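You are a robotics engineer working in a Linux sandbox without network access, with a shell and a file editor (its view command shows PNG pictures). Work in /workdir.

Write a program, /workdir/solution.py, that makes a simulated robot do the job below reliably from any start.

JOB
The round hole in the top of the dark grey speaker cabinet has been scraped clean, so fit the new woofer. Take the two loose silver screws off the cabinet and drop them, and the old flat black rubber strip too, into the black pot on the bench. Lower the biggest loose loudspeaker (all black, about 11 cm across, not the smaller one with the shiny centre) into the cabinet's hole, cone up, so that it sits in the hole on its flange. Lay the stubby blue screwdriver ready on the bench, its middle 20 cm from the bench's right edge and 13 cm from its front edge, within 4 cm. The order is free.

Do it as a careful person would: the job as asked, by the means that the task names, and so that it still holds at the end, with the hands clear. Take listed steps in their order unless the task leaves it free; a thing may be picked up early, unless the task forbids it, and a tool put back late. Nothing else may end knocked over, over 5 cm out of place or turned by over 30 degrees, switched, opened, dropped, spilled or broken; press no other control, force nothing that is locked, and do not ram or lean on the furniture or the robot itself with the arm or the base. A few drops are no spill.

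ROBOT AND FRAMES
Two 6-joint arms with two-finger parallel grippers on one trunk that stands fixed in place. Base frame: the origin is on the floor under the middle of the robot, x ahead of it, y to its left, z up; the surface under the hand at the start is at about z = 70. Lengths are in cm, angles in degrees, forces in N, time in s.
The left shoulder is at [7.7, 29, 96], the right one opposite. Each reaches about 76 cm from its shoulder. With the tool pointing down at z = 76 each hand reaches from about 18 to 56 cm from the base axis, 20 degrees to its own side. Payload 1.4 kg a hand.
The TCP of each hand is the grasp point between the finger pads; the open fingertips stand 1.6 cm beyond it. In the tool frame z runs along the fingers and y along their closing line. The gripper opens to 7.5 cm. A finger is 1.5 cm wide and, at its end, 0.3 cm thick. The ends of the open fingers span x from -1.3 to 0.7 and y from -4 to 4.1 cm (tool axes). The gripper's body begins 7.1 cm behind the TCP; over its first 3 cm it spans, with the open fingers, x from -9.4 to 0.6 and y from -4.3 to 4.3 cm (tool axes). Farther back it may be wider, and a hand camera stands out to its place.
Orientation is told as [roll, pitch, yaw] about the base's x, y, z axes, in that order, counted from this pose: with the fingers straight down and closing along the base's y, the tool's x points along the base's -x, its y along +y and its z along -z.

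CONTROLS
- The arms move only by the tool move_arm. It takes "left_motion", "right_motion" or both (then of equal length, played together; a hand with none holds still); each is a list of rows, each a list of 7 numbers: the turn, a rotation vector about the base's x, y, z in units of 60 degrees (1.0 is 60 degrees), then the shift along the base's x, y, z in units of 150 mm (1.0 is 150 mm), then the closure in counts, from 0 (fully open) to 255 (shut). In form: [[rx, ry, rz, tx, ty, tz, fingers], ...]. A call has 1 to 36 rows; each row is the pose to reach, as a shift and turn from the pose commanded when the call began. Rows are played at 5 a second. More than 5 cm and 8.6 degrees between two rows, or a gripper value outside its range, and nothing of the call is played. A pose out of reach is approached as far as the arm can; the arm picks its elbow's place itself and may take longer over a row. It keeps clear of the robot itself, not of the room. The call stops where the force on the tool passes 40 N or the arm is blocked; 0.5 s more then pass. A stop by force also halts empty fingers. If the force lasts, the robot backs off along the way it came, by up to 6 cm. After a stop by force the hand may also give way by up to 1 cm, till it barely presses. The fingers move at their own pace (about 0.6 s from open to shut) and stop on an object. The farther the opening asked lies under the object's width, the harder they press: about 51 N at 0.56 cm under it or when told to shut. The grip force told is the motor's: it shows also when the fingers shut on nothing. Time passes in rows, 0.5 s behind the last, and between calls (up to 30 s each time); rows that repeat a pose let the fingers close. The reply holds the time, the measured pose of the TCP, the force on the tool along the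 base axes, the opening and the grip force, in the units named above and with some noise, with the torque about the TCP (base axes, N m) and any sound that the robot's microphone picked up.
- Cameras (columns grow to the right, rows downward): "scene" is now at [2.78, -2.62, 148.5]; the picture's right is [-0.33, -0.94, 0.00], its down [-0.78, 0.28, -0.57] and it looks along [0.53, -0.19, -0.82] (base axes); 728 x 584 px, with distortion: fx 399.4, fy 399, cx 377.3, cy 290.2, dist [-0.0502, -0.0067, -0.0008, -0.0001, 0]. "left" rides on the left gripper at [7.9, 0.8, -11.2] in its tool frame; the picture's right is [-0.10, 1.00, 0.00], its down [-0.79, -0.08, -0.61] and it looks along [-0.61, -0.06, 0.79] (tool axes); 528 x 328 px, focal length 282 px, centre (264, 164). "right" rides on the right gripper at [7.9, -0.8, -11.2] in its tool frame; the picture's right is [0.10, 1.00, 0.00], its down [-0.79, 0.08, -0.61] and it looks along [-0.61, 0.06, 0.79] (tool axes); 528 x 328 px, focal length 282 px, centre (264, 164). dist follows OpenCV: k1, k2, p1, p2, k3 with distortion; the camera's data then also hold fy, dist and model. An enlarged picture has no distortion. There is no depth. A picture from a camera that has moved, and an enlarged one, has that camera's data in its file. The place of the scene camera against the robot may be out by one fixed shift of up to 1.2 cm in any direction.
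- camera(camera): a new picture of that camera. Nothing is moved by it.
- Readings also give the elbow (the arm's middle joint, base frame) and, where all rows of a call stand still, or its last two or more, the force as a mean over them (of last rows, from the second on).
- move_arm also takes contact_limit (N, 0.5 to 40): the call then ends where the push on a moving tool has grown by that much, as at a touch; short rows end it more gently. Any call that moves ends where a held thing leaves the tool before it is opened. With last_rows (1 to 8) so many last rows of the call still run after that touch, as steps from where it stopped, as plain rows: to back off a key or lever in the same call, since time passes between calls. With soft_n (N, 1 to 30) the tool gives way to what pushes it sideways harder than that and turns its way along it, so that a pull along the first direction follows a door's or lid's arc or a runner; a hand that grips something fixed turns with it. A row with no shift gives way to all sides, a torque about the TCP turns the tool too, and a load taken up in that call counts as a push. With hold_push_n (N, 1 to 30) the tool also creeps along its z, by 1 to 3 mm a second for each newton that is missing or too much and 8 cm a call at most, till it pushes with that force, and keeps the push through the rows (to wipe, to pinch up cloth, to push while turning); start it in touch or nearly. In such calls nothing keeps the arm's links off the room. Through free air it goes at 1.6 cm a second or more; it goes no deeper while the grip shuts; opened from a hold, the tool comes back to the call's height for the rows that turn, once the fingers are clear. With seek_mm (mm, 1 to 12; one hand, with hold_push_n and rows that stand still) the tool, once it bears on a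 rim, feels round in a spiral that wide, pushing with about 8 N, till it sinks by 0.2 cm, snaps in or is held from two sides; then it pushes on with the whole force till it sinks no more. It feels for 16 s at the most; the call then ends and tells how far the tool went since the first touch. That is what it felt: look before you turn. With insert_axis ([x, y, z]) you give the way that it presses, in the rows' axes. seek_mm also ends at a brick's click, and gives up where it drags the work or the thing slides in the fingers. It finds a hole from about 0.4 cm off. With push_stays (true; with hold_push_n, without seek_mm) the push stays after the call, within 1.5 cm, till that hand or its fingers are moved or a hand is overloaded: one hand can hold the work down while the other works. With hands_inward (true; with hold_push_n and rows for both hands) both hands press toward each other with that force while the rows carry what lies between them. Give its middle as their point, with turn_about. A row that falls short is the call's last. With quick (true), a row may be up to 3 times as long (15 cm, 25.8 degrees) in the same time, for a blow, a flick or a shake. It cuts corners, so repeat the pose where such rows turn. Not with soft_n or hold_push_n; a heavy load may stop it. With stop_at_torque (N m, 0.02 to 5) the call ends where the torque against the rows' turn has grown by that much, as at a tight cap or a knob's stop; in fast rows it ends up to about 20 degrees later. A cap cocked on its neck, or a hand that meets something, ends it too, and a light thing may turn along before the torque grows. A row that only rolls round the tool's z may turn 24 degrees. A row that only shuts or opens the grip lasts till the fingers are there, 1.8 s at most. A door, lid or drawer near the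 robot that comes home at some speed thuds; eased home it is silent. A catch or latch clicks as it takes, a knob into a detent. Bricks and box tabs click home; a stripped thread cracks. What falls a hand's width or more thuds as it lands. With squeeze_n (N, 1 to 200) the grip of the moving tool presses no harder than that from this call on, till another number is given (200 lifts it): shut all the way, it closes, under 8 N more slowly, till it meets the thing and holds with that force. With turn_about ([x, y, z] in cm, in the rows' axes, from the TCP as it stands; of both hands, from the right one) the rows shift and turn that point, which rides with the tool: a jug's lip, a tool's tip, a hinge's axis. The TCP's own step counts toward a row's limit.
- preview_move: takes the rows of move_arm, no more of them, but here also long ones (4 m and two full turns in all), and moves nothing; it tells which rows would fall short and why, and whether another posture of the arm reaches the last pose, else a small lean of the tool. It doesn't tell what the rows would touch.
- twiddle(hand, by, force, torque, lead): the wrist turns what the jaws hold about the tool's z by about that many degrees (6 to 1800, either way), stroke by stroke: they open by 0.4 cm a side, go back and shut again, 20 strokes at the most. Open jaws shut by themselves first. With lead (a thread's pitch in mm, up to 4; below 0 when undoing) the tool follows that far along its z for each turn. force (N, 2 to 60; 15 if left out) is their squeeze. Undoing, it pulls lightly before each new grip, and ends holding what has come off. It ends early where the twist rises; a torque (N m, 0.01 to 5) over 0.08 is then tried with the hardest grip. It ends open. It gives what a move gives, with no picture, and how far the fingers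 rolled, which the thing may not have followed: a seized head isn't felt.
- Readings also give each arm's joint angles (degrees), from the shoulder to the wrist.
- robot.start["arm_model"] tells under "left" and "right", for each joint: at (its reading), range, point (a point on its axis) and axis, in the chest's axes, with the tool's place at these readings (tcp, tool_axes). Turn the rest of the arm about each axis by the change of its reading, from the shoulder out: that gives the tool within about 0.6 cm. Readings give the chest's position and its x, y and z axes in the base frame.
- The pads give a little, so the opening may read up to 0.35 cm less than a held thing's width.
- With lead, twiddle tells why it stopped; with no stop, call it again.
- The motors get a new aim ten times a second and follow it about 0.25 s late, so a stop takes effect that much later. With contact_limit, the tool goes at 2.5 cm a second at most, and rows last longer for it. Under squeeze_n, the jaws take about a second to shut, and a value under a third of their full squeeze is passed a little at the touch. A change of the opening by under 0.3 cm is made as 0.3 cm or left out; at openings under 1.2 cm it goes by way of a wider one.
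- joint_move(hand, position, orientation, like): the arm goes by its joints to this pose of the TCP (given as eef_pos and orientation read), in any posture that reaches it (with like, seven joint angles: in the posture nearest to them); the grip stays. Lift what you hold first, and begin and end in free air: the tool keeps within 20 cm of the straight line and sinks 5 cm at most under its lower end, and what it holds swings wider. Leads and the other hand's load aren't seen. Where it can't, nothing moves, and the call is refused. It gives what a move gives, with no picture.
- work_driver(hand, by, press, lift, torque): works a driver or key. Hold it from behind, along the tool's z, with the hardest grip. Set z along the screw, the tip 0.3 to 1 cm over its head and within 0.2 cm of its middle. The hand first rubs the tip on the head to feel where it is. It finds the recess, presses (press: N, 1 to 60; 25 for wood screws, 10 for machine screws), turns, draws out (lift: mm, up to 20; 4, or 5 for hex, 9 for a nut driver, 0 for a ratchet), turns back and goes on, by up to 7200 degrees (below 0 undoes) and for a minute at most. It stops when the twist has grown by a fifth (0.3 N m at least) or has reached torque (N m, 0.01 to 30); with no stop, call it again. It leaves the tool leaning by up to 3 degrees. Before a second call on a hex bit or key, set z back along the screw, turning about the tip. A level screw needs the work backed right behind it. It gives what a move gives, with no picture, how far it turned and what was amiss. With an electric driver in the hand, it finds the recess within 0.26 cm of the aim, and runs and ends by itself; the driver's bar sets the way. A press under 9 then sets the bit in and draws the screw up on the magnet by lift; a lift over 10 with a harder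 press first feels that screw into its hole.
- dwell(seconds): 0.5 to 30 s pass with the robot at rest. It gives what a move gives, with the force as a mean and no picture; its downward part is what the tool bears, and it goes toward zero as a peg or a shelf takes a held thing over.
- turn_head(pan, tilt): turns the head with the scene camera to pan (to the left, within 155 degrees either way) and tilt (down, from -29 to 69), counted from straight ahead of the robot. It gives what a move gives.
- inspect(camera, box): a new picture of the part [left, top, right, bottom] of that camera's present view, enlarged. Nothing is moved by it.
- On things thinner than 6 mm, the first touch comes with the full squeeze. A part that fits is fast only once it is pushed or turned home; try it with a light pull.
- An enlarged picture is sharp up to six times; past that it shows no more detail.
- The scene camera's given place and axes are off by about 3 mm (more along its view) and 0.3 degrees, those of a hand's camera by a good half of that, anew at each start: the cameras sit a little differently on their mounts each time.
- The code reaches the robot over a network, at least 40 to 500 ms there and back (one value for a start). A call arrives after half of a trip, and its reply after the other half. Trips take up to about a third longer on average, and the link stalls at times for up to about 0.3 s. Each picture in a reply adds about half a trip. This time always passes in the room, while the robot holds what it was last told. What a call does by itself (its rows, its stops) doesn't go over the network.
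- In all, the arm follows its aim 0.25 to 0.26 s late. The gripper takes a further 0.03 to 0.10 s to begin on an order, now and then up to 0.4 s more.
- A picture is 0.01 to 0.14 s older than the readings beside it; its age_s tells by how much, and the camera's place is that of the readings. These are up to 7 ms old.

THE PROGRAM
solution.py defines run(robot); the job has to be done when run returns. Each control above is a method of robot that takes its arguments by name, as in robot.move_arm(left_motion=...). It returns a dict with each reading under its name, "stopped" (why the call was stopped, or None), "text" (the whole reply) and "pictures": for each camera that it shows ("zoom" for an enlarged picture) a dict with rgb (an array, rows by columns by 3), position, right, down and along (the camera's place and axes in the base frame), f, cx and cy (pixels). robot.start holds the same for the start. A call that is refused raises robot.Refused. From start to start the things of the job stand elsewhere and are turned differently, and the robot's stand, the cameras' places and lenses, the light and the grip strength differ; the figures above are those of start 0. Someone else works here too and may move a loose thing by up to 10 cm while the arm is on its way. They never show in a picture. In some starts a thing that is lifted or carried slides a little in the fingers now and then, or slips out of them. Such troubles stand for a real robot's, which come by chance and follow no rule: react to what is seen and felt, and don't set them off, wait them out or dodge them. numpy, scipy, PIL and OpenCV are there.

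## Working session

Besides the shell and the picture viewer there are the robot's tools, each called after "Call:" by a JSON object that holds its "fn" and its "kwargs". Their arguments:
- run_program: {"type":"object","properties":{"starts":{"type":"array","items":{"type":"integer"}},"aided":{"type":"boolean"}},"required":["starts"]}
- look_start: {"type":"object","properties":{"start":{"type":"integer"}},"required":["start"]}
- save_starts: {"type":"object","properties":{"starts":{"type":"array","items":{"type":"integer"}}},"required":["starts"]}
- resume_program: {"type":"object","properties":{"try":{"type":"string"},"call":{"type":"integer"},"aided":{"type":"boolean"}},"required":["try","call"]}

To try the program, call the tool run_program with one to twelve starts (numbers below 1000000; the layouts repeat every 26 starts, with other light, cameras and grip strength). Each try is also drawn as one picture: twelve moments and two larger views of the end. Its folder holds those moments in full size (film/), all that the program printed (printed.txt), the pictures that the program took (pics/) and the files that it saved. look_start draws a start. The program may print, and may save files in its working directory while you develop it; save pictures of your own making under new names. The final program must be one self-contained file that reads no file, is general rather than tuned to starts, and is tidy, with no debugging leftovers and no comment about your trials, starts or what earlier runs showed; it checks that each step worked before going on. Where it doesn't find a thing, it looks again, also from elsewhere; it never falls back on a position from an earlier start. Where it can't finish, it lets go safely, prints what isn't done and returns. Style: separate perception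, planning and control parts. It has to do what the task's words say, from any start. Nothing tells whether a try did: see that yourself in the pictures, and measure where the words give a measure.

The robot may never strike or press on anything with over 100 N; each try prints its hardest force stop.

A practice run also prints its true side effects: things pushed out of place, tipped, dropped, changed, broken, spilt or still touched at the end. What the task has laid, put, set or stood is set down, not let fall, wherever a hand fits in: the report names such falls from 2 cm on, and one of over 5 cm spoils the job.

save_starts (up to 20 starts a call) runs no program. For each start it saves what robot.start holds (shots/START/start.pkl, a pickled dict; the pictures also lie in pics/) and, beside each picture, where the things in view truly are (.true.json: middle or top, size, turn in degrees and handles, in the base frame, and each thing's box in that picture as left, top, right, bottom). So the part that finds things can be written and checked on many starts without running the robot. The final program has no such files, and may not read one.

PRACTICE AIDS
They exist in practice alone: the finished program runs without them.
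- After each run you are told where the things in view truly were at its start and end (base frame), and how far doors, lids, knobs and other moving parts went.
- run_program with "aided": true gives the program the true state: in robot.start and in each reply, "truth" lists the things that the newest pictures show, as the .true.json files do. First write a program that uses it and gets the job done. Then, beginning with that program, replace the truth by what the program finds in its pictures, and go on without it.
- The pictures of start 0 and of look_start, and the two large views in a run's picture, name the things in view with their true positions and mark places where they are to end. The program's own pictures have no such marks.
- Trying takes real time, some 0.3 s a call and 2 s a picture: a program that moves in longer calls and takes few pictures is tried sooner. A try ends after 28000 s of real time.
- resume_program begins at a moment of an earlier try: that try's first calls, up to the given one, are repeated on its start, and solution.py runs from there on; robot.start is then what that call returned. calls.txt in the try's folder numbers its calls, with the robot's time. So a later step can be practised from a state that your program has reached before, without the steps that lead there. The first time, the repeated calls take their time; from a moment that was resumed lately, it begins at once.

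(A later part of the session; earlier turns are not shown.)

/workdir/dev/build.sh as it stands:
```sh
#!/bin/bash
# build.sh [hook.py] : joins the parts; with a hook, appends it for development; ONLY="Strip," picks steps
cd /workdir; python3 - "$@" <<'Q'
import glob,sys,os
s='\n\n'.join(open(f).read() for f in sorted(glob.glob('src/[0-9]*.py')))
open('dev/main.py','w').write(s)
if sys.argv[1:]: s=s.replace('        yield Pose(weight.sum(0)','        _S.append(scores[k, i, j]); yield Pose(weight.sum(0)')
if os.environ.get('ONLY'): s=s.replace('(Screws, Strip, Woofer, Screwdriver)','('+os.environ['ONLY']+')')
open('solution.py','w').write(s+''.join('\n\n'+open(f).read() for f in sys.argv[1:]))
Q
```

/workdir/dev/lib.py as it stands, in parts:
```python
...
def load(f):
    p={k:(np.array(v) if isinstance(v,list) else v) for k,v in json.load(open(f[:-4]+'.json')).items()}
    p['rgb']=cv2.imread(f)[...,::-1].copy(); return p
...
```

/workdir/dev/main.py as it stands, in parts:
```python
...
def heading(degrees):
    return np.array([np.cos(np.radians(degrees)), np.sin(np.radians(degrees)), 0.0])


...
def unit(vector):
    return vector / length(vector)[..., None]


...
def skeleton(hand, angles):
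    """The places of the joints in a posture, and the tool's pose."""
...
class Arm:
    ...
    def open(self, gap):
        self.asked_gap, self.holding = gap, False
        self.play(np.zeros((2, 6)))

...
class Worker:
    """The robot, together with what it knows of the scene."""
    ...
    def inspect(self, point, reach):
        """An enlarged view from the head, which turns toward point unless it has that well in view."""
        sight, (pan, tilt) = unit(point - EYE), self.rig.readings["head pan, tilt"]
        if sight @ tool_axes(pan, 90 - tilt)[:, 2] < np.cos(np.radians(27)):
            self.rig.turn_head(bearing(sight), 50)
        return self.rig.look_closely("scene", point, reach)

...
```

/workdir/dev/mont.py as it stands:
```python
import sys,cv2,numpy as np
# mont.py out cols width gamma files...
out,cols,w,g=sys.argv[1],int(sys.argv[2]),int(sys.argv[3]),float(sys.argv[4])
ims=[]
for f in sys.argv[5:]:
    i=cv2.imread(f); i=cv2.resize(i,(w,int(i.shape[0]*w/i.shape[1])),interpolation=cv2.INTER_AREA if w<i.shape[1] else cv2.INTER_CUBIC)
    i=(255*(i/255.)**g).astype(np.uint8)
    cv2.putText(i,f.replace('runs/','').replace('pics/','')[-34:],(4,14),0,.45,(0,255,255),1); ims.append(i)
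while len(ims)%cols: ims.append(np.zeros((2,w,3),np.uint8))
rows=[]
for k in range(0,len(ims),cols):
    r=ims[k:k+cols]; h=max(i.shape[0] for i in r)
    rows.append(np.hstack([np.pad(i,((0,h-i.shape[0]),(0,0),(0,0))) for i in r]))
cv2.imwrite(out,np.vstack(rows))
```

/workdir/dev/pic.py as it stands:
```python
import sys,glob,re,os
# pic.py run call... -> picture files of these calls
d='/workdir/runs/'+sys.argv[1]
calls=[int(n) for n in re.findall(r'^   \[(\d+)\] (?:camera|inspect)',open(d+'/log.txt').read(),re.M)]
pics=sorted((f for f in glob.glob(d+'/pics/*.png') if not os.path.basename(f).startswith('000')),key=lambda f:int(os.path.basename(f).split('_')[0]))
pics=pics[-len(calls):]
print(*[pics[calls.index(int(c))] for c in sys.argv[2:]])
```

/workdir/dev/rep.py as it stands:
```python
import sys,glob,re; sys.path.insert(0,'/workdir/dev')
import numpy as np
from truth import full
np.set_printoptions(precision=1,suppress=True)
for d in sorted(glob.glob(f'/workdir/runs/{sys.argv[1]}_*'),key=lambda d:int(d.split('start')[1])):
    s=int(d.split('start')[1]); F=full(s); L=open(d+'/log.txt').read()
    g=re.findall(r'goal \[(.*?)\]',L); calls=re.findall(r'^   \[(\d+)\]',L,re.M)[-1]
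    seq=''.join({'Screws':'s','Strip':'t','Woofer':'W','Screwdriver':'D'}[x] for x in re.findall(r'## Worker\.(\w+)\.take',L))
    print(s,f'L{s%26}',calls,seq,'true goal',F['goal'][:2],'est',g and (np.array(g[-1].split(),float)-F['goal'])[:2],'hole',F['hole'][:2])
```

Call:
{"fn": "run_program", "kwargs": {"starts": [132,139,140,141,142,143,144,145,146], "aided": true}}

```text
start 132: the program ran to its end; ended at 641 s after 240 calls; force stops 0; side effects: none; picture: runs/040_start132/film.png
truly, at the start (base frame, cm): black rubber strip middle [31.9, -1.7, 70.1], turned 88.0 degrees; black pot top [52.3, -16.0, 70.4], turned 13.0 degrees; old screw middle [50.1, -42.8, 87.6], turned -135.0 degrees; old screw middle [45.5, -41.0, 87.6], turned -135.0 degrees; new four-inch woofer middle [27.7, -22.8, 72.4], turned 159.0 degrees; round woofer hole top [42.5, -47.7, 82.3], turned -99.0 degrees; stubby screwdriver middle [19.1, -38.5, 71.6], turned -93.0 degrees; repair bench top top [68.1, -11.8, 70.0], turned -135.0 degrees; subwoofer cabinet middle [44.8, -48.1, 80.8], turned -99.0 degrees; pink repair ticket middle [39.0, -37.3, 70.1], its own corners [[42.4, -35.6, 70.0], [36.4, -34.6, 70.0], [35.7, -39.1, 70.0], [41.6, -40.0, 70.0]], 100% lying open; black flat screwdriver middle [39.4, -64.3, 72.9], turned -128.0 degrees; red speaker wire middle [54.0, -39.2, 72.3]; black speaker wire middle [54.3, -38.9, 72.4]
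truly, at the end (base frame, cm): black rubber strip middle [52.7, -15.9, 70.9], turned 19.0 degrees; new four-inch woofer middle [42.8, -47.6, 84.8], turned 129.0 degrees; stubby screwdriver middle [22.1, -26.3, 71.6], turned -112.0 degrees; repair bench top top [68.1, -11.8, 70.0], turned -135.0 degrees; subwoofer cabinet middle [44.8, -48.1, 80.8], turned -99.0 degrees; black flat screwdriver middle [39.4, -64.3, 72.9], turned -128.0 degrees; pink repair ticket middle [39.0, -37.3, 70.1], its own corners [[42.4, -35.6, 70.0], [36.4, -34.6, 70.0], [35.7, -39.1, 70.0], [41.6, -40.0, 70.0]], 100% lying open
truly, parts that move: radio volume knob turns from 0 (shut) to 270 (open) degrees: 0 at the start, 0 to 0 on the way, 0 at the end; right bench drawer slides from 0 (shut) to 280 (open) mm: 0 at the start, 0 to 0 on the way, 0 at the end; radio tuning knob turns from 0 (shut) to 270 (open) degrees: 0 at the start, 0 to 0 on the way, 0 at the end; radio tone knob turns from 0 (shut) to 270 (open) degrees: 0 at the start, 0 to 0 on the way, 0 at the end; left bench drawer slides from 0 (shut) to 280 (open) mm: 0 at the start, 0 to 0 on the way, 0 at the end; lighter key slides from 0 (shut) to 4 (open) mm: -0 at the start, -0 to -0 on the way, -0 at the end; iron socket switch turns from -12 (shut) to 12 (open) degrees: -12 at the start, -12 to -12 on the way, -12 at the end

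start 139: the program ran to its end; ended at 436 s after 209 calls; force stops 0; side effects: none; picture: runs/040_start139/film.png
truly, at the start (base frame, cm): black rubber strip middle [37.2, 11.3, 70.1], turned -154.0 degrees; new four-inch woofer middle [37.1, -3.2, 72.4], turned -176.0 degrees; round woofer hole top [63.8, -8.7, 82.3], turned -54.0 degrees; stubby screwdriver middle [39.7, -17.4, 71.6], turned 99.0 degrees; repair bench top top [56.5, 34.8, 70.0], turned -90.0 degrees; low black pot middle [46.6, 21.3, 74.3], turned -173.0 degrees; pink repair ticket middle [54.0, -3.8, 70.1], its own corners [[55.1, -0.2, 70.0], [50.3, -3.8, 70.0], [52.9, -7.4, 70.0], [57.7, -3.9, 70.0]], 100% lying open; iron socket switch middle [22.2, -10.0, 61.1], turned to -12.0 degrees (shut -12.0, open 12.0); subwoofer cabinet middle [65.7, -7.3, 80.8], turned -54.0 degrees; right bench drawer middle [37.5, 18.0, 59.7], slid to 0.0 (shut 0.0, open 28.0)
truly, at the end (base frame, cm): black rubber strip middle [47.1, 21.2, 70.9], turned -16.0 degrees; old screw middle [49.5, 19.5, 70.7], turned 129.0 degrees; new four-inch woofer middle [63.5, -8.5, 84.8], turned -111.0 degrees; stubby screwdriver middle [35.0, -6.2, 71.6], turned 92.0 degrees; repair bench top top [56.5, 34.8, 70.0], turned -90.0 degrees
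truly, parts that move: iron socket switch turns from -12 (shut) to 12 (open) degrees: -12 at the start, -12 to -12 on the way, -12 at the end; right bench drawer slides from 0 (shut) to 280 (open) mm: 0 at the start, 0 to 0 on the way, 0 at the end; radio volume knob turns from 0 (shut) to 270 (open) degrees: 0 at the start, 0 to 0 on the way, 0 at the end; radio tuning knob turns from 0 (shut) to 270 (open) degrees: 0 at the start, 0 to 0 on the way, 0 at the end; radio tone knob turns from 0 (shut) to 270 (open) degrees: 0 at the start, 0 to 0 on the way, 0 at the end
strip: it slipped out of the fingers

start 140: the program ran to its end; ended at 345 s after 151 calls; force stops 0; side effects: none; picture: runs/040_start140/film.png
truly, at the start (base frame, cm): black rubber strip middle [41.8, 10.2, 70.1], turned -11.0 degrees; new four-inch woofer middle [43.6, -3.3, 72.4], turned 57.0 degrees; round woofer hole top [68.8, -8.7, 82.3], turned -54.0 degrees; stubby screwdriver middle [47.8, -19.7, 71.6], turned 109.0 degrees; low black pot middle [50.4, 23.3, 74.3], turned 105.0 degrees; iron socket switch middle [27.2, -10.0, 61.1], turned to -12.0 degrees (shut -12.0, open 12.0); right bench drawer middle [42.5, 18.0, 59.7], slid to 0.0 (shut 0.0, open 28.0); pink repair ticket middle [59.0, -3.8, 70.1], its own corners [[60.1, -0.2, 70.0], [55.3, -3.8, 70.0], [57.9, -7.4, 70.0], [62.7, -3.9, 70.0]], 100% lying open
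truly, at the end (base frame, cm): black rubber strip middle [50.9, 23.4, 70.5], turned -7.0 degrees; old screw middle [52.2, 21.8, 70.6], turned -43.0 degrees; old screw middle [53.1, 25.2, 71.1], turned 48.0 degrees; new four-inch woofer middle [68.5, -8.5, 84.8], turned 54.0 degrees; stubby screwdriver middle [39.5, -6.6, 71.6], turned 99.0 degrees; repair bench top top [61.5, 34.8, 70.0], turned -90.0 degrees
truly, parts that move: iron socket switch turns from -12 (shut) to 12 (open) degrees: -12 at the start, -12 to -12 on the way, -12 at the end; right bench drawer slides from 0 (shut) to 280 (open) mm: 0 at the start, 0 to 0 on the way, 0 at the end; lighter key slides from 0 (shut) to 4 (open) mm: -0 at the start, -0 to -0 on the way, -0 at the end; radio volume knob turns from 0 (shut) to 270 (open) degrees: 0 at the start, 0 to 0 on the way, 0 at the end; radio tuning knob turns from 0 (shut) to 270 (open) degrees: 0 at the start, 0 to 0 on the way, 0 at the end; radio tone knob turns from 0 (shut) to 270 (open) degrees: 0 at the start, 0 to 0 on the way, 0 at the end

start 141: the program ran to its end; ended at 341 s after 158 calls; force stops 0; side effects: none; picture: runs/040_start141/film.png
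truly, at the start (base frame, cm): black rubber strip middle [38.3, 21.2, 70.1], turned -88.0 degrees; new four-inch woofer middle [34.0, -12.2, 72.4], turned 89.0 degrees; round woofer hole top [68.8, -3.7, 82.3], turned -54.0 degrees; stubby screwdriver middle [47.2, -12.6, 71.6], turned 28.0 degrees; repair bench top top [61.5, 39.8, 70.0], turned -90.0 degrees; low black pot middle [47.2, 23.3, 74.3], turned 35.0 degrees; iron socket switch middle [27.2, -5.0, 61.1], turned to -12.0 degrees (shut -12.0, open 12.0); pink repair ticket middle [59.0, 1.2, 70.1], its own corners [[60.1, 4.8, 70.0], [55.3, 1.2, 70.0], [57.9, -2.4, 70.0], [62.7, 1.1, 70.0]], 100% lying open
truly, at the end (base frame, cm): black rubber strip middle [48.9, 23.7, 73.1], turned -2.0 degrees; old screw middle [49.5, 22.8, 70.6], turned 32.0 degrees; new four-inch woofer middle [68.4, -3.7, 84.8], turned 156.0 degrees; stubby screwdriver middle [39.4, -2.4, 71.6], turned 25.0 degrees; repair bench top top [61.5, 39.8, 70.0], turned -90.0 degrees
truly, parts that move: iron socket switch turns from -12 (shut) to 12 (open) degrees: -12 at the start, -12 to -12 on the way, -12 at the end; lighter key slides from 0 (shut) to 4 (open) mm: -0 at the start, -0 to -0 on the way, -0 at the end; right bench drawer slides from 0 (shut) to 280 (open) mm: 0 at the start, 0 to 0 on the way, 0 at the end; radio volume knob turns from 0 (shut) to 270 (open) degrees: 0 at the start, 0 to 0 on the way, 0 at the end; radio tuning knob turns from 0 (shut) to 270 (open) degrees: 0 at the start, 0 to 0 on the way, 0 at the end; radio tone knob turns from 0 (shut) to 270 (open) degrees: 0 at the start, 0 to 0 on the way, 0 at the end

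start 142: the program ran to its end; ended at 442 s after 198 calls; force stops 0; side effects: none; picture: runs/040_start142/film.png
truly, at the start (base frame, cm): black rubber strip middle [33.9, 19.9, 70.1], turned 128.0 degrees; new four-inch woofer middle [45.3, 0.0, 72.4], turned 92.0 degrees; round woofer hole top [68.8, -8.7, 82.3], turned -54.0 degrees; stubby screwdriver middle [46.7, -21.1, 71.6], turned -169.0 degrees; repair bench top top [61.5, 34.8, 70.0], turned -90.0 degrees; low black pot middle [51.0, 19.1, 74.3], turned 17.0 degrees; iron socket switch middle [27.2, -10.0, 61.1], turned to -12.0 degrees (shut -12.0, open 12.0); pink repair ticket middle [59.0, -3.8, 70.1], its own corners [[60.1, -0.2, 70.0], [55.3, -3.8, 70.0], [57.9, -7.4, 70.0], [62.7, -3.9, 70.0]], 100% lying open
truly, at the end (base frame, cm): black rubber strip middle [52.8, 18.6, 73.3], turned -7.0 degrees; old screw middle [53.8, 17.6, 70.6], turned -177.0 degrees; new four-inch woofer middle [68.5, -8.7, 84.8], turned 97.0 degrees; stubby screwdriver middle [39.1, -8.4, 71.6], turned -165.0 degrees; repair bench top top [61.5, 34.8, 70.0], turned -90.0 degrees
truly, parts that move: iron socket switch turns from -12 (shut) to 12 (open) degrees: -12 at the start, -12 to -12 on the way, -12 at the end; lighter key slides from 0 (shut) to 4 (open) mm: -0 at the start, -0 to -0 on the way, -0 at the end; radio volume knob turns from 0 (shut) to 270 (open) degrees: 0 at the start, 0 to 0 on the way, 0 at the end; right bench drawer slides from 0 (shut) to 280 (open) mm: 0 at the start, 0 to 0 on the way, 0 at the end; radio tuning knob turns from 0 (shut) to 270 (open) degrees: 0 at the start, 0 to 0 on the way, 0 at the end; radio tone knob turns from 0 (shut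) to 270 (open) degrees: 0 at the start, 0 to 0 on the way, 0 at the end; work lamp switch turns from -12 (shut) to 12 (open) degrees: 12 at the start, 12 to 12 on the way, 12 at the end
strip: the fingers shut to 0.0 cm
strip: the fingers shut to 0.0 cm

start 143: the program ran to its end; ended at 374 s after 160 calls; force stops 0; side effects: none; picture: runs/040_start143/film.png
truly, at the start (base frame, cm): black rubber strip middle [38.0, 2.1, 70.1], turned 58.0 degrees; new four-inch woofer middle [32.2, -17.1, 72.4], turned -124.0 degrees; round woofer hole top [68.8, -8.7, 82.3], turned -54.0 degrees; stubby screwdriver middle [46.5, -17.8, 71.6], turned -143.0 degrees; repair bench top top [61.5, 34.8, 70.0], turned -90.0 degrees; low black pot middle [43.7, 13.0, 74.3], turned -11.0 degrees; iron socket switch middle [27.2, -10.0, 61.1], turned to -12.0 degrees (shut -12.0, open 12.0)
truly, at the end (base frame, cm): black rubber strip middle [44.2, 13.1, 71.1], turned 166.0 degrees; black pot top [43.7, 13.0, 70.4], turned -11.0 degrees; new four-inch woofer middle [68.6, -8.3, 84.8], turned -103.0 degrees; stubby screwdriver middle [39.7, -7.8, 71.6], turned -138.0 degrees; repair bench top top [61.5, 34.8, 70.0], turned -90.0 degrees
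truly, parts that move: iron socket switch turns from -12 (shut) to 12 (open) degrees: -12 at the start, -12 to -12 on the way, -12 at the end; lighter key slides from 0 (shut) to 4 (open) mm: -0 at the start, -0 to -0 on the way, -0 at the end; right bench drawer slides from 0 (shut) to 280 (open) mm: 0 at the start, 0 to 0 on the way, 0 at the end; radio volume knob turns from 0 (shut) to 270 (open) degrees: 0 at the start, 0 to 0 on the way, 0 at the end; radio tuning knob turns from 0 (shut) to 270 (open) degrees: 0 at the start, 0 to 0 on the way, 0 at the end; radio tone knob turns from 0 (shut) to 270 (open) degrees: 0 at the start, 0 to 0 on the way, 0 at the end

start 144: the program ran to its end; ended at 492 s after 208 calls; force stops 0; side effects: none; picture: runs/040_start144/film.png
truly, at the start (base frame, cm): black rubber strip middle [35.2, 8.6, 70.1], turned 80.0 degrees; black pot top [46.7, 23.4, 70.4], turned 87.0 degrees; new four-inch woofer middle [26.8, -14.6, 72.4], turned -9.0 degrees; stubby screwdriver middle [43.2, -20.1, 71.6], turned -72.0 degrees; low black pot middle [46.7, 23.4, 74.3], turned 87.0 degrees; iron socket switch middle [22.2, -10.0, 61.1], turned to -12.0 degrees (shut -12.0, open 12.0); terminal tag middle [61.4, 21.8, 75.1], turned -40.0 degrees; right bench drawer middle [37.5, 18.0, 59.7], slid to 0.0 (shut 0.0, open 28.0); amplifier board middle [60.6, 29.7, 76.6], turned -90.0 degrees; pink repair ticket middle [54.0, -3.8, 70.1], its own corners [[55.1, -0.2, 70.0], [50.3, -3.8, 70.0], [52.9, -7.4, 70.0], [57.7, -3.9, 70.0]], 100% lying open; three-inch woofer middle [64.9, 24.4, 76.7], turned -78.0 degrees; radio volume knob middle [59.1, 41.0, 80.6], turned to 0.0 degrees (shut 0.0, open 270.0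)
truly, at the end (base frame, cm): black rubber strip middle [47.0, 23.8, 70.9], turned -11.0 degrees; old screw middle [50.1, 25.3, 70.6], turned 6.0 degrees; new four-inch woofer middle [63.4, -8.5, 84.8], turned 55.0 degrees; stubby screwdriver middle [35.6, -8.4, 71.6], turned -98.0 degrees; repair bench top top [56.5, 34.8, 70.0], turned -90.0 degrees
truly, parts that move: iron socket switch turns from -12 (shut) to 12 (open) degrees: -12 at the start, -12 to -12 on the way, -12 at the end; right bench drawer slides from 0 (shut) to 280 (open) mm: 0 at the start, 0 to 0 on the way, 0 at the end; radio volume knob turns from 0 (shut) to 270 (open) degrees: 0 at the start, 0 to 0 on the way, 0 at the end; lighter key slides from 0 (shut) to 4 (open) mm: -0 at the start, -0 to -0 on the way, -0 at the end; radio tuning knob turns from 0 (shut) to 270 (open) degrees: 0 at the start, 0 to 0 on the way, 0 at the end; radio tone knob turns from 0 (shut) to 270 (open) degrees: 0 at the start, 0 to 0 on the way, 0 at the end
strip: the fingers shut to 0.0 cm

start 145: the program ran to its end; ended at 424 s after 181 calls; force stops 0; side effects: none; picture: runs/040_start145/film.png
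truly, at the start (base frame, cm): black rubber strip middle [39.9, 12.9, 70.1], turned 117.0 degrees; new four-inch woofer middle [45.0, -0.3, 72.4], turned 18.0 degrees; round woofer hole top [68.8, -3.7, 82.3], turned -54.0 degrees; stubby screwdriver middle [45.9, -13.9, 71.6], turned -87.0 degrees; repair bench top top [61.5, 39.8, 70.0], turned -90.0 degrees; low black pot middle [54.0, 23.1, 74.3], turned -150.0 degrees; iron socket switch middle [27.2, -5.0, 61.1], turned to -12.0 degrees (shut -12.0, open 12.0); right bench drawer middle [42.5, 23.0, 59.7], slid to 0.0 (shut 0.0, open 28.0)
truly, at the end (base frame, cm): black rubber strip middle [54.5, 23.3, 70.5], turned 174.0 degrees; new four-inch woofer middle [68.7, -3.3, 84.8], turned -8.0 degrees; stubby screwdriver middle [39.3, -3.3, 71.6], turned -91.0 degrees; repair bench top top [61.5, 39.8, 70.0], turned -90.0 degrees
truly, parts that move: iron socket switch turns from -12 (shut) to 12 (open) degrees: -12 at the start, -12 to -12 on the way, -12 at the end; right bench drawer slides from 0 (shut) to 280 (open) mm: 0 at the start, 0 to 0 on the way, 0 at the end; lighter key slides from 0 (shut) to 4 (open) mm: -0 at the start, -0 to -0 on the way, -0 at the end; radio volume knob turns from 0 (shut) to 270 (open) degrees: 0 at the start, 0 to 0 on the way, 0 at the end; radio tuning knob turns from 0 (shut) to 270 (open) degrees: 0 at the start, 0 to 0 on the way, 0 at the end; radio tone knob turns from 0 (shut) to 270 (open) degrees: 0 at the start, 0 to 0 on the way, 0 at the end
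screwdriver: it slipped out of the fingers

start 146: the program ran to its end; ended at 574 s after 249 calls; force stops 0; side effects: none; picture: runs/040_start146/film.png
truly, at the start (base frame, cm): black rubber strip middle [31.3, 19.2, 70.1], turned -64.0 degrees; black pot top [44.4, 13.8, 70.4], turned -77.0 degrees; new four-inch woofer middle [35.0, -7.1, 72.4], turned -165.0 degrees; round woofer hole top [58.8, -8.7, 82.3], turned -54.0 degrees; stubby screwdriver middle [36.3, -18.2, 71.6], turned -178.0 degrees; repair bench top top [51.5, 34.8, 70.0], turned -90.0 degrees; low black pot middle [44.4, 13.8, 74.3], turned -77.0 degrees; terminal tag middle [56.4, 21.8, 75.1], turned -40.0 degrees; amplifier board middle [55.6, 29.7, 76.6], turned -90.0 degrees; pink repair ticket middle [49.0, -3.8, 70.1], its own corners [[50.1, -0.2, 70.0], [45.3, -3.8, 70.0], [47.9, -7.4, 70.0], [52.7, -3.9, 70.0]], 100% lying open; three-inch woofer middle [59.9, 24.4, 76.7], turned -78.0 degrees; radio volume knob middle [54.1, 41.0, 80.6], turned to 0.0 degrees (shut 0.0, open 270.0); subwoofer cabinet middle [60.7, -7.3, 80.8], turned -54.0 degrees; radio tuning knob middle [54.1, 43.3, 80.6], turned to 0.0 degrees (shut 0.0, open 270.0); square speaker box middle [60.5, 25.3, 72.6], turned -90.0 degrees; black speaker wire middle [60.9, 5.8, 72.4]
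truly, at the end (base frame, cm): black rubber strip middle [44.3, 13.1, 70.7], turned -24.0 degrees; black pot top [44.4, 13.8, 70.4], turned -77.0 degrees; new four-inch woofer middle [58.8, -9.1, 84.8], turned 169.0 degrees; stubby screwdriver middle [28.4, -7.2, 71.6], turned -139.0 degrees; repair bench top top [51.5, 34.8, 70.0], turned -90.0 degrees
truly, parts that move: radio volume knob turns from 0 (shut) to 270 (open) degrees: 0 at the start, 0 to 0 on the way, 0 at the end; radio tuning knob turns from 0 (shut) to 270 (open) degrees: 0 at the start, 0 to 0 on the way, 0 at the end; radio tone knob turns from 0 (shut) to 270 (open) degrees: 0 at the start, 0 to 0 on the way, 0 at the end; right bench drawer slides from 0 (shut) to 280 (open) mm: 0 at the start, 0 to 0 on the way, 0 at the end
screwdriver: the fingers shut to 0.0 cm
```

```bash
cd /workdir && python3 dev/rep.py 040; for s in 142 144 146; do echo == $s; grep -n "TRUE black rubber\|TRUE stubby\|TRUE new\|!!\|\.take\|nudge" runs/040_start$s/log.txt | cut -c1-100 | sed 's/  */ /g'; done | head -70; for d in runs/040_*; do grep "Screws.take" -A30 $d/log.txt | grep squeeze_n | sed 's/.*gap//' | tr '\n' ' '; echo; done
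```

```text
132 L2 240 sstWWD true goal [ 22.5 -25.6] est [-0.2  0.2] hole [ 42.5 -47.7]
139 L9 209 ssttWD true goal [34.  -7.2] est [ 0.6 -0.6] hole [63.8 -8.7]
140 L10 151 sstWD true goal [39.  -7.2] est [ 0.3 -0.3] hole [68.8 -8.7]
141 L11 158 sstWD true goal [39.  -2.2] est [-0.5 -0.7] hole [68.8 -3.7]
142 L12 198 sstttWD true goal [39.  -7.2] est [0.4 0.7] hole [68.8 -8.7]
143 L13 160 sstWD true goal [39.  -7.2] est [ 0.3 -0. ] hole [68.8 -8.7]
144 L14 208 ssttWD true goal [34.  -7.2] est [-0.7  0.5] hole [63.8 -8.7]
145 L15 181 sstWDD true goal [39.  -2.2] est [-0.1 -0.1] hole [68.8 -3.7]
146 L16 249 sstWDDD true goal [29.  -7.2] est [-1.3 -0.1] hole [58.8 -8.7]
== 142
35:## Worker.Screws.take
95:## Worker.Screws.take
176:## Worker.Strip.take
188: !! Worker.Strip.take the fingers shut to 0.0 cm
196: TRUE black rubber strip [42.2, 21.2, 70.1] 120.0 0
216:## Worker.Strip.take
228: !! Worker.Strip.take the fingers shut to 0.0 cm
236: TRUE black rubber strip [42.6, 21.0, 70.1] 114.0 0
256:## Worker.Strip.take
275: TRUE black rubber strip [48.5, 20.5, 85.5] -16.0 62
279: TRUE black rubber strip [51.4, 18.7, 81.2] -16.0 61
287: TRUE black rubber strip [52.8, 18.6, 73.3] -7.0 64
330:## Worker.Woofer.take
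349: TRUE new four-inch woofer [70.8, -6.3, 98.9] 99.0 7
366: TRUE new four-inch woofer [68.5, -8.7, 84.8] 97.0 0
393:## Worker.Screwdriver.take
423: TRUE stubby screwdriver [39.1, -8.4, 71.6] -165.0 0
== 144
33:## Worker.Screws.take
94:## Worker.Screws.take
176:## Worker.Strip.take
191: !! Worker.Strip.take the fingers shut to 0.0 cm
200: TRUE black rubber strip [26.3, 11.3, 70.1] 70.0 0
221:## Worker.Strip.take
238: TRUE black rubber strip [43.1, 24.0, 84.9] -7.0 39
242: TRUE black rubber strip [47.0, 23.3, 81.3] -8.0 42
250: TRUE black rubber strip [47.0, 23.8, 70.9] -11.0 35
294:## Worker.Woofer.take
311: TRUE new four-inch woofer [63.1, -8.2, 96.7] 58.0 12
327: TRUE new four-inch woofer [63.4, -8.5, 84.8] 55.0 0
393:## Worker.Screwdriver.take
421: TRUE stubby screwdriver [35.6, -8.4, 71.6] -98.0 0
== 146
33:## Worker.Screws.take
94:## Worker.Screws.take
178:## Worker.Strip.take
195: TRUE black rubber strip [39.5, 15.9, 85.3] -29.0 31
200: TRUE black rubber strip [44.7, 14.0, 80.9] -25.0 30
208: TRUE black rubber strip [44.3, 13.1, 70.7] -24.0 178
252:## Worker.Woofer.take
271: TRUE new four-inch woofer [57.1, -8.7, 96.6] 164.0 21
286: TRUE new four-inch woofer [58.6, -9.2, 84.8] 168.0 0
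349:## Worker.Screwdriver.take
362: !! Worker.Screwdriver.take the fingers shut to 0.0 cm
370: TRUE stubby screwdriver [35.3, -18.3, 71.6] -166.0 0
426:## Worker.Screwdriver.take
451: TRUE new four-inch woofer [58.8, -9.1, 84.8] 169.0 0
452: TRUE stubby screwdriver [29.7, -9.3, 71.6] -135.0 0
515:## Worker.Screwdriver.take
540: TRUE stubby screwdriver [28.4, -7.2, 71.6] -139.0 0
 0.56  squeeze_n  0.55  squeeze_n 
 0.55  squeeze_n  0.53  squeeze_n 
 0.56  squeeze_n  0.56  squeeze_n 
 0.55  squeeze_n  0.55  squeeze_n 
 0.56  squeeze_n  0.55  squeeze_n 
 0.56  squeeze_n  0.54  squeeze_n 
 0.55  squeeze_n  0.56  squeeze_n 
 0.53  squeeze_n  0.53  squeeze_n 
 0.56  squeeze_n  0.53  squeeze_n 
```

```bash
cd /workdir && sed -n '210,228p' runs/040_start142/log.txt | sed 's/  */ /g' | cut -c1-150; sed -n '349,362p;426,445p' runs/040_start146/log.txt | sed 's/  */ /g' | cut -c1-150
```

```text
 find_on_bench DRIVER -> 1 (<[ 47.08 -20. 71.95] y-171 t0.0>) [0.97]
 confirm (scene DRIVER [ 47.05 -19.82 71.95]) -> <[ 47.08 -20. 71.95] y-171 t0.0>
 find_on_bench STRIP -> 2 (<[42.14 22.08 70.2 ] y121 t0.0> <[ 45.71 -20.53 70.2 ] y8 t0.0>) [0.96 0.62]
 [93] inspect scene
 find_on_bench STRIP -> 1 (<[42.05 21.94 70.2 ] y122 t0.0>) [0.99]
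 confirm (scene STRIP [42.14 22.08 70.2 ]) -> <[42.05 21.94 70.2 ] y122 t0.0>
## Worker.Strip.take
 plan reach it (10.70 (left <[ 0.69 -0.4 1.39] y150 t150.0>))
 [94] l 2r [0. 0. 0.] -> [ 15.35 51.83 104.38] az69/23 F [0.8, -0.4, -1.3] gap 7.46 
 [95] l 24r [ 26.3 -27.77 -25.48] -> [41.84 24.25 79.46] az-88/29 F [1.3, 1.1, 1.9] gap 7.46 
 [96] camera left
 find_on_bench STRIP -> 1 (<[42.15 20.94 70.2 ] y123 t0.0>) [0.99]
 [97] l 2r [0. 0. 0.] -> [41.69 24.18 79.3 ] az-89/29 F [-2.2, 0.1, 0.9] gap 3.96 
 [98] l 9r [ 0.2 -2.73 -5.8 ] -> [41.88 21.64 73.53] az-89/30 F [-0.8, 0.5, 2.8] gap 3.96 
 [99] l 14r [0. 0. 0.] -> [41.66 21.59 71.7 ] az-90/31 F [-3.9, 3.3, 9.1] gap 3.93 hold_push_n insert_axis
 [100] l 2r [0. 0. 0.] -> [41.91 21.59 71.69] az-89/32 F [-3.8, 2.6, 8.1] gap 1.86 
 [101] l 14r [0. 0. 0.] -> [41.93 21.6 71.67] az-89/32 F [-4.5, 3.5, 10.4] gap 1.81 hold_push_n insert_axis
 [102] l 5r [0. 0. 0.] -> [41.97 21.37 71.89] az-89/33 F [-3.0, 3.6, 8.1] gap 0.0 squeeze_n
 !! Worker.Strip.take the fingers shut to 0.0 cm
## Worker.Screwdriver.take
 plan reach it (5.00 (right <[-2.1 -0. 0.7] y-0 t180.0>))
 [146] r 2r [0. 0. 0.] -> [26.49 -4.91 88.59] az-75/15 F [-0.9, -3.4, -0.5] gap 7.49 
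 [147] r 27r [ 7.06 -13.01 -6.75] -> [ 33.47 -17.77 81.27] az44/0 F [3.2, 1.6, -0.1] gap 7.49 
 [148] camera right
 find_on_bench DRIVER -> 1 (<[ 37.74 -17.59 71.95] y-173 t0.0>) [0.95]
 [149] r 2r [0. 0. 0.] -> [ 33.45 -17.8 81.22] az77/1 F [2.3, 1.7, -1.2] gap 6.4 
 [150] r 11r [ 6.16 0.23 -5.14] -> [ 39.73 -17.38 76.62] az-172/0 F [-4.8, -1.4, 1.0] gap 6.4 
 [151] r 9r [-0.07 0.05 -3.13] -> [ 39.9 -17.29 73.85] az8/0 F [-0.1, 0.8, 1.1] gap 6.4 
 [152] r 14r [0. 0. 0.] -> [ 41.16 -16.82 73.04] az21/3 F [-4.8, -2.7, 6.1] gap 6.4 hold_push_n insert_axis
 [153] r 2r [0. 0. 0.] -> [ 41.21 -16.76 73.02] az17/3 F [-3.6, -2.0, 6.1] gap 4.41 
 [154] r 14r [0. 0. 0.] -> [ 41.55 -16.69 72.83] az18/4 F [-5.5, -1.1, 6.9] gap 4.41 hold_push_n insert_axis
 [155] r 5r [0. 0. 0.] -> [ 41.58 -16.73 72.82] az18/4 F [-6.9, -2.7, 7.2] gap 0.0 squeeze_n
 !! Worker.Screwdriver.take the fingers shut to 0.0 cm
## Worker.Screwdriver.take
 plan reach it (4.36 (right <[-2.1 -0. 0.7] y-0 t180.0>))
 [176] r 2r [0. 0. 0.] -> [26.4 -4.52 88.43] az-75/15 F [-2.6, -3.1, 0.1] gap 7.49 
 [177] r 24r [ 5.9 -13.84 -6.78] -> [ 32.41 -18.3 81.19] az-168/0 F [2.8, 1.5, -0.6] gap 7.49 
 [178] camera right
 find_on_bench DRIVER -> 1 (<[ 36.57 -17.42 71.95] y-165 t0.0>) [0.92]
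 [179] r 2r [0. 0. 0.] -> [ 32.3 -18.35 81.18] az-168/0 F [3.0, 0.6, -1.5] gap 6.4 
 [180] r 11r [ 6.13 1.31 -5.09] -> [ 38.5 -16.86 76.64] az105/0 F [-6.3, -2.2, 1.4] gap 6.4 
 [181] r 9r [-0.06 -0.07 -3.15] -> [ 38.59 -16.95 73.69] az132/0 F [-2.1, -0.5, 2.3] gap 6.4 
 [182] r 14r [0. 0. 0.] -> [ 38.75 -16.88 73.41] az49/0 F [-6.3, -2.5, 7.2] gap 6.4 hold_push_n insert_axis
 [183] r 2r [0. 0. 0.] -> [ 38.76 -16.88 73.41] az42/0 F [-6.5, -2.9, 8.4] gap 4.41 
 [184] r 14r [0. 0. 0.] -> [ 39.11 -16.72 73.21] az29/1 F [-6.1, -2.9, 8.8] gap 4.41 hold_push_n insert_axis
 [185] r 5r [0. 0. 0.] -> [ 39.2 -16.78 73.13] az23/2 F [-6.5, -2.3, 7.5] gap 3.36 squeeze_n
 [186] r 6r [-0.12 0.2 4.42] -> [ 38.09 -17.07 75.02] az-155/1 F [1.5, 0.8, -2.9] gap 3.36 
 [187] r 4r [0.36 0.12 1.14] -> [ 38.44 -16.98 76.14] az-156/1 F [0.8, 0.6, -2.0] gap 3.36 
## Worker.Screwdriver.put
 plan lay it in its place (1.93 <[30.86 -6.91 71.95] y-135 t0.0>)
 [188] r 20r [-6.11 11.29 -0.66] -> [32.67 -5.52 76.37] az-0/0 F [-6.6, -4.8, 1.9] gap 3.36 
 [189] r 4r [-0.43 0.09 -1.75] -> [32.49 -5.31 74.82] az72/0 F [-0.2, -1.4, 2.0] gap 3.36 
 [190] r 14r [0. 0. 0.] -> [32.53 -5.26 73.3 ] az72/0 F [-0.9, -2.5, 6.5] gap 3.36 hold_push_n insert_axis
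```

```bash
cd /workdir && python3 dev/mont.py /tmp/m.png 2 700 0.8 $(python3 dev/pic.py 040_start146 148 178)
```

```text
(no output)
```

View /tmp/m.png

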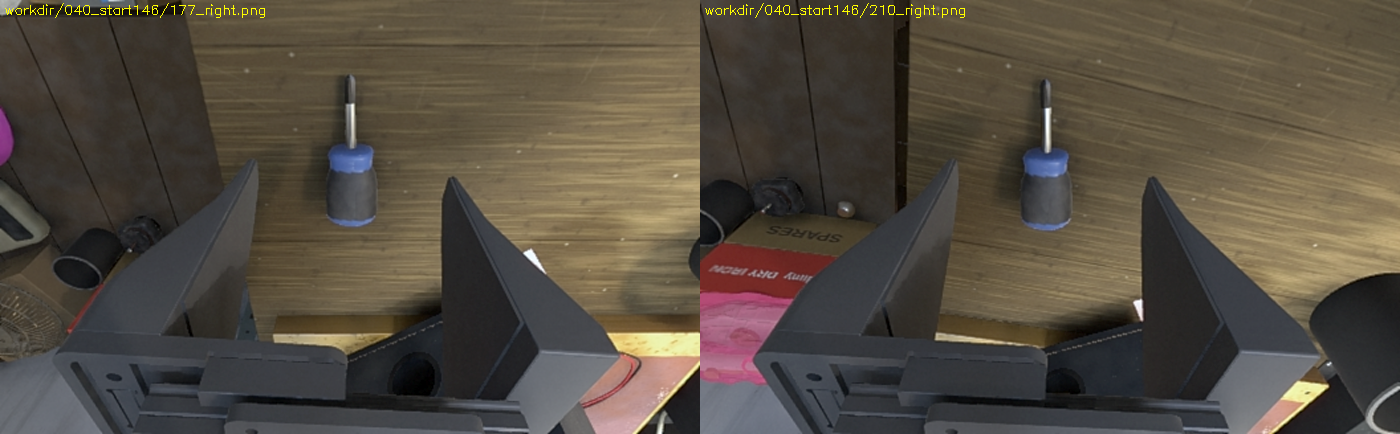

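```bash
cd /workdir && cat > dev/x5.py <<'E'
def run(robot):
    w=Worker(robot); w.inspect(np.array([48,-15,82.]),14)
    print(robot.start['right_joint angles'], robot.start['text'][-400:])
E
bash dev/build.sh dev/x5.py; grep "fit_ring (scene <\[5" runs/040_start146/log.txt | tail -1;  grep "confirm (scene DRIVER" runs/040_start146/log.txt | head -1
```

```text
   fit_ring (scene <[57.84 -8.57 86.9 ] y0 t1.5> 5.50) -> <[57.56 -8.62 87.09] y0 t0.9>
   confirm (scene DRIVER [ 35.69 -17.82  71.95]) -> <[ 35.77 -18.05  71.95] y178 t0.0>
```

Call:
{"fn": "resume_program", "kwargs": {"try": "040_start146", "call": 152}}

```text
start 146: the program ran to its end; ended at 347 s after 3 calls; force stops 0; side effects: cabinet is still touched; picture: runs/041_start146/film.png
truly, at the start (base frame, cm): black rubber strip middle [31.3, 19.2, 70.1], turned -64.0 degrees; black pot top [44.4, 13.8, 70.4], turned -77.0 degrees; new four-inch woofer middle [35.0, -7.1, 72.4], turned -165.0 degrees; round woofer hole top [58.8, -8.7, 82.3], turned -54.0 degrees; stubby screwdriver middle [36.3, -18.2, 71.6], turned -178.0 degrees; repair bench top top [51.5, 34.8, 70.0], turned -90.0 degrees; low black pot middle [44.4, 13.8, 74.3], turned -77.0 degrees; terminal tag middle [56.4, 21.8, 75.1], turned -40.0 degrees; amplifier board middle [55.6, 29.7, 76.6], turned -90.0 degrees; pink repair ticket middle [49.0, -3.8, 70.1], its own corners [[50.1, -0.2, 70.0], [45.3, -3.8, 70.0], [47.9, -7.4, 70.0], [52.7, -3.9, 70.0]], 100% lying open; three-inch woofer middle [59.9, 24.4, 76.7], turned -78.0 degrees; radio volume knob middle [54.1, 41.0, 80.6], turned to 0.0 degrees (shut 0.0, open 270.0); subwoofer cabinet middle [60.7, -7.3, 80.8], turned -54.0 degrees;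 radio tuning knob middle [54.1, 43.3, 80.6], turned to 0.0 degrees (shut 0.0, open 270.0); square speaker box middle [60.5, 25.3, 72.6], turned -90.0 degrees; black speaker wire middle [60.9, 5.8, 72.4]
truly, at the end (base frame, cm): black rubber strip middle [44.3, 13.1, 70.7], turned -24.0 degrees; black pot top [44.4, 13.8, 70.4], turned -77.0 degrees; new four-inch woofer middle [58.6, -9.2, 84.8], turned 168.0 degrees; stubby screwdriver middle [36.3, -18.2, 71.6], turned -178.0 degrees; repair bench top top [51.5, 34.8, 70.0], turned -90.0 degrees; pink repair ticket middle [49.0, -3.8, 70.1], its own corners [[50.1, -0.2, 70.0], [45.3, -3.8, 70.0], [47.9, -7.4, 70.0], [52.7, -3.9, 70.0]], 100% lying open; subwoofer cabinet middle [60.7, -7.3, 80.8], turned -54.0 degrees; black flat screwdriver middle [68.3, -22.6, 72.9], turned -83.0 degrees; red speaker wire middle [60.9, 5.4, 72.3]; black speaker wire middle [60.9, 5.8, 72.4]; low black pot middle [44.4, 13.8, 74.3], turned -77.0 degrees; soldering iron cord middle [56.5, -27.7, 46.3]; terminal tag middle [56.4, 21.8, 75.1], turned -40.0 degrees; short cream wire middle [60.9, 20.1, 75.1], turned -90.0 degrees; soldering iron middle [86.2, -19.4, 73.6], turned 141.0 degrees
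truly, parts that move: radio volume knob turns from 0 (shut) to 270 (open) degrees: 0 at the start, 0 to 0 on the way, 0 at the end; radio tuning knob turns from 0 (shut) to 270 (open) degrees: 0 at the start, 0 to 0 on the way, 0 at the end; radio tone knob turns from 0 (shut) to 270 (open) degrees: 0 at the start, 0 to 0 on the way, 0 at the end; radio mode slider slides from 0 (shut) to 12 (open) mm: 0 at the start, 0 to 0 on the way, 0 at the end
[19.2, 47.6, 0.0, 97.0, 32.3, 89.9, 11.6]  0.04]
right_finger_gap: 6.4
right_grasp_force: 0.1
right_joint angles: [19.2, 47.6, 0.0, 97.0, 32.3, 89.9, 11.6]
right_elbow: [26.28, -22.9, 113.81]
right joints allow a turn about the tool's z of: [110.0, -130.0]
the right forearm leant on something, up to 9 N
chest position: [-0.01, -0.01, 96.01]
chest axes: [[1.0, 0.0, 0.0002], [0.0, 1.0, 0.0], [-0.0002, 0.0, 1.0]]
head pan, tilt: [34.2, 60.0]
```

```bash
cd /workdir && python3 dev/mont.py /tmp/m.png 2 700 0.8 $(ls runs/041_start146/pics/*.png | tail -1) $(ls runs/041_start146/film/*.png | tail -1)
```

```text
(no output)
```

View /tmp/m.png

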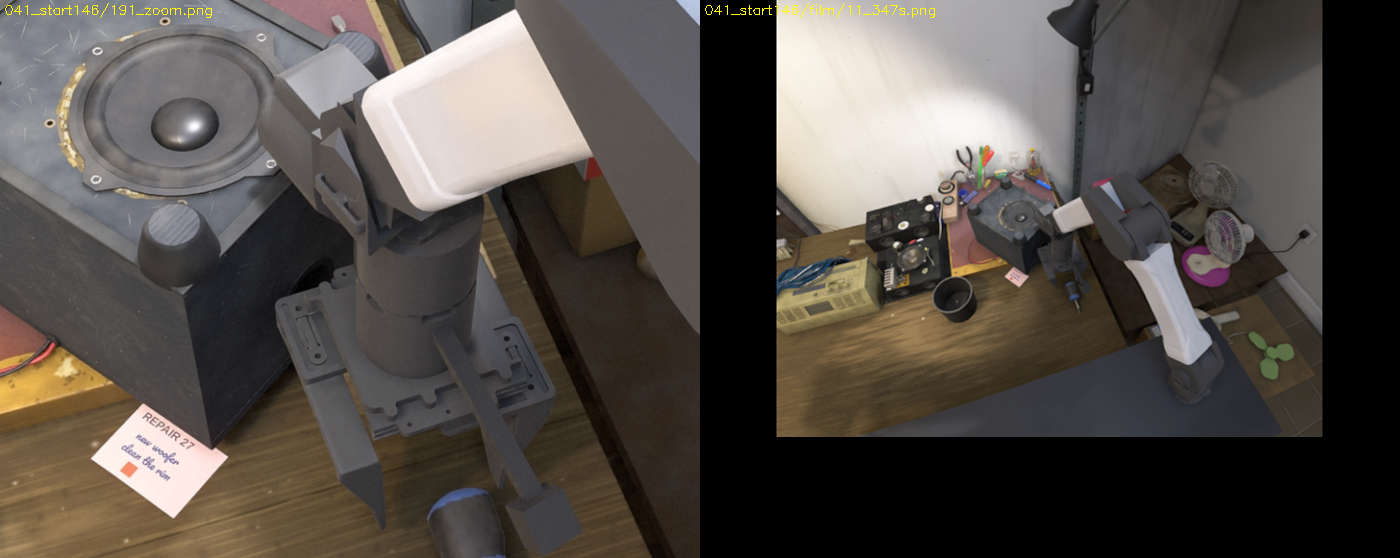

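```bash
cd /workdir && cat > /tmp/o.py <<'E'
import sys,json; sys.path.insert(0,'/workdir/dev')
from t_s import *
f='/workdir/runs/041_start146/pics/191_zoom'
J=json.load(open(f+'.json')); im=cv2.imread(f+'.png'); im=(255*(im/255.)**.7).astype(np.uint8); print({k:v for k,v in J.items()})
A=np.array([J['right'],J['down'],J['along']]); o=np.array(J['position'])
pr=lambda P:(lambda c:(c[:,:2]/c[:,2:]*J['f']+(J['cx'],J['cy'])).astype(np.int32))((np.atleast_2d(P)-o)@A.T)
q=np.array([19.2,47.6,97.0,32.3,0.1,11.6]); j,t=skeleton('right',q); j=j+(-1.0,0,0)
link=unit(j[3]-j[2]); side=heading(q[0]+90); ax=np.cross(link,side); print(j,ax)
cv2.polylines(im,[pr(j)],False,(0,255,0),1)
for L,c in ((4,(255,0,0)),(8,(0,0,255))):
    ring=np.array([j[3]+L*ax+3*(np.cos(a)*link+np.sin(a)*side) for a in np.linspace(0,6.283,30)]); cv2.polylines(im,[pr(ring)],True,c,1)
cv2.imwrite('/tmp/m.png',im)
E
python3 /tmp/o.py
```

```text
{'position': [3.4, -2.67, 149.29], 'right': [-0.3155, -0.9489, -0.0001], 'down': [-0.7268, 0.2417, -0.6429], 'along': [0.6101, -0.2028, -0.7659], 'f': 1676.2, 'cx': 415.9, 'cy': 127.9, 'age_s': 0.092}
[[  6.9 -29.3  96. ]
 [ 25.3 -22.9 113.8]
 [ 43.3 -16.7  97.3]
 [ 43.7 -16.5  89.9]] [0.9 0.3 0.1]
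```

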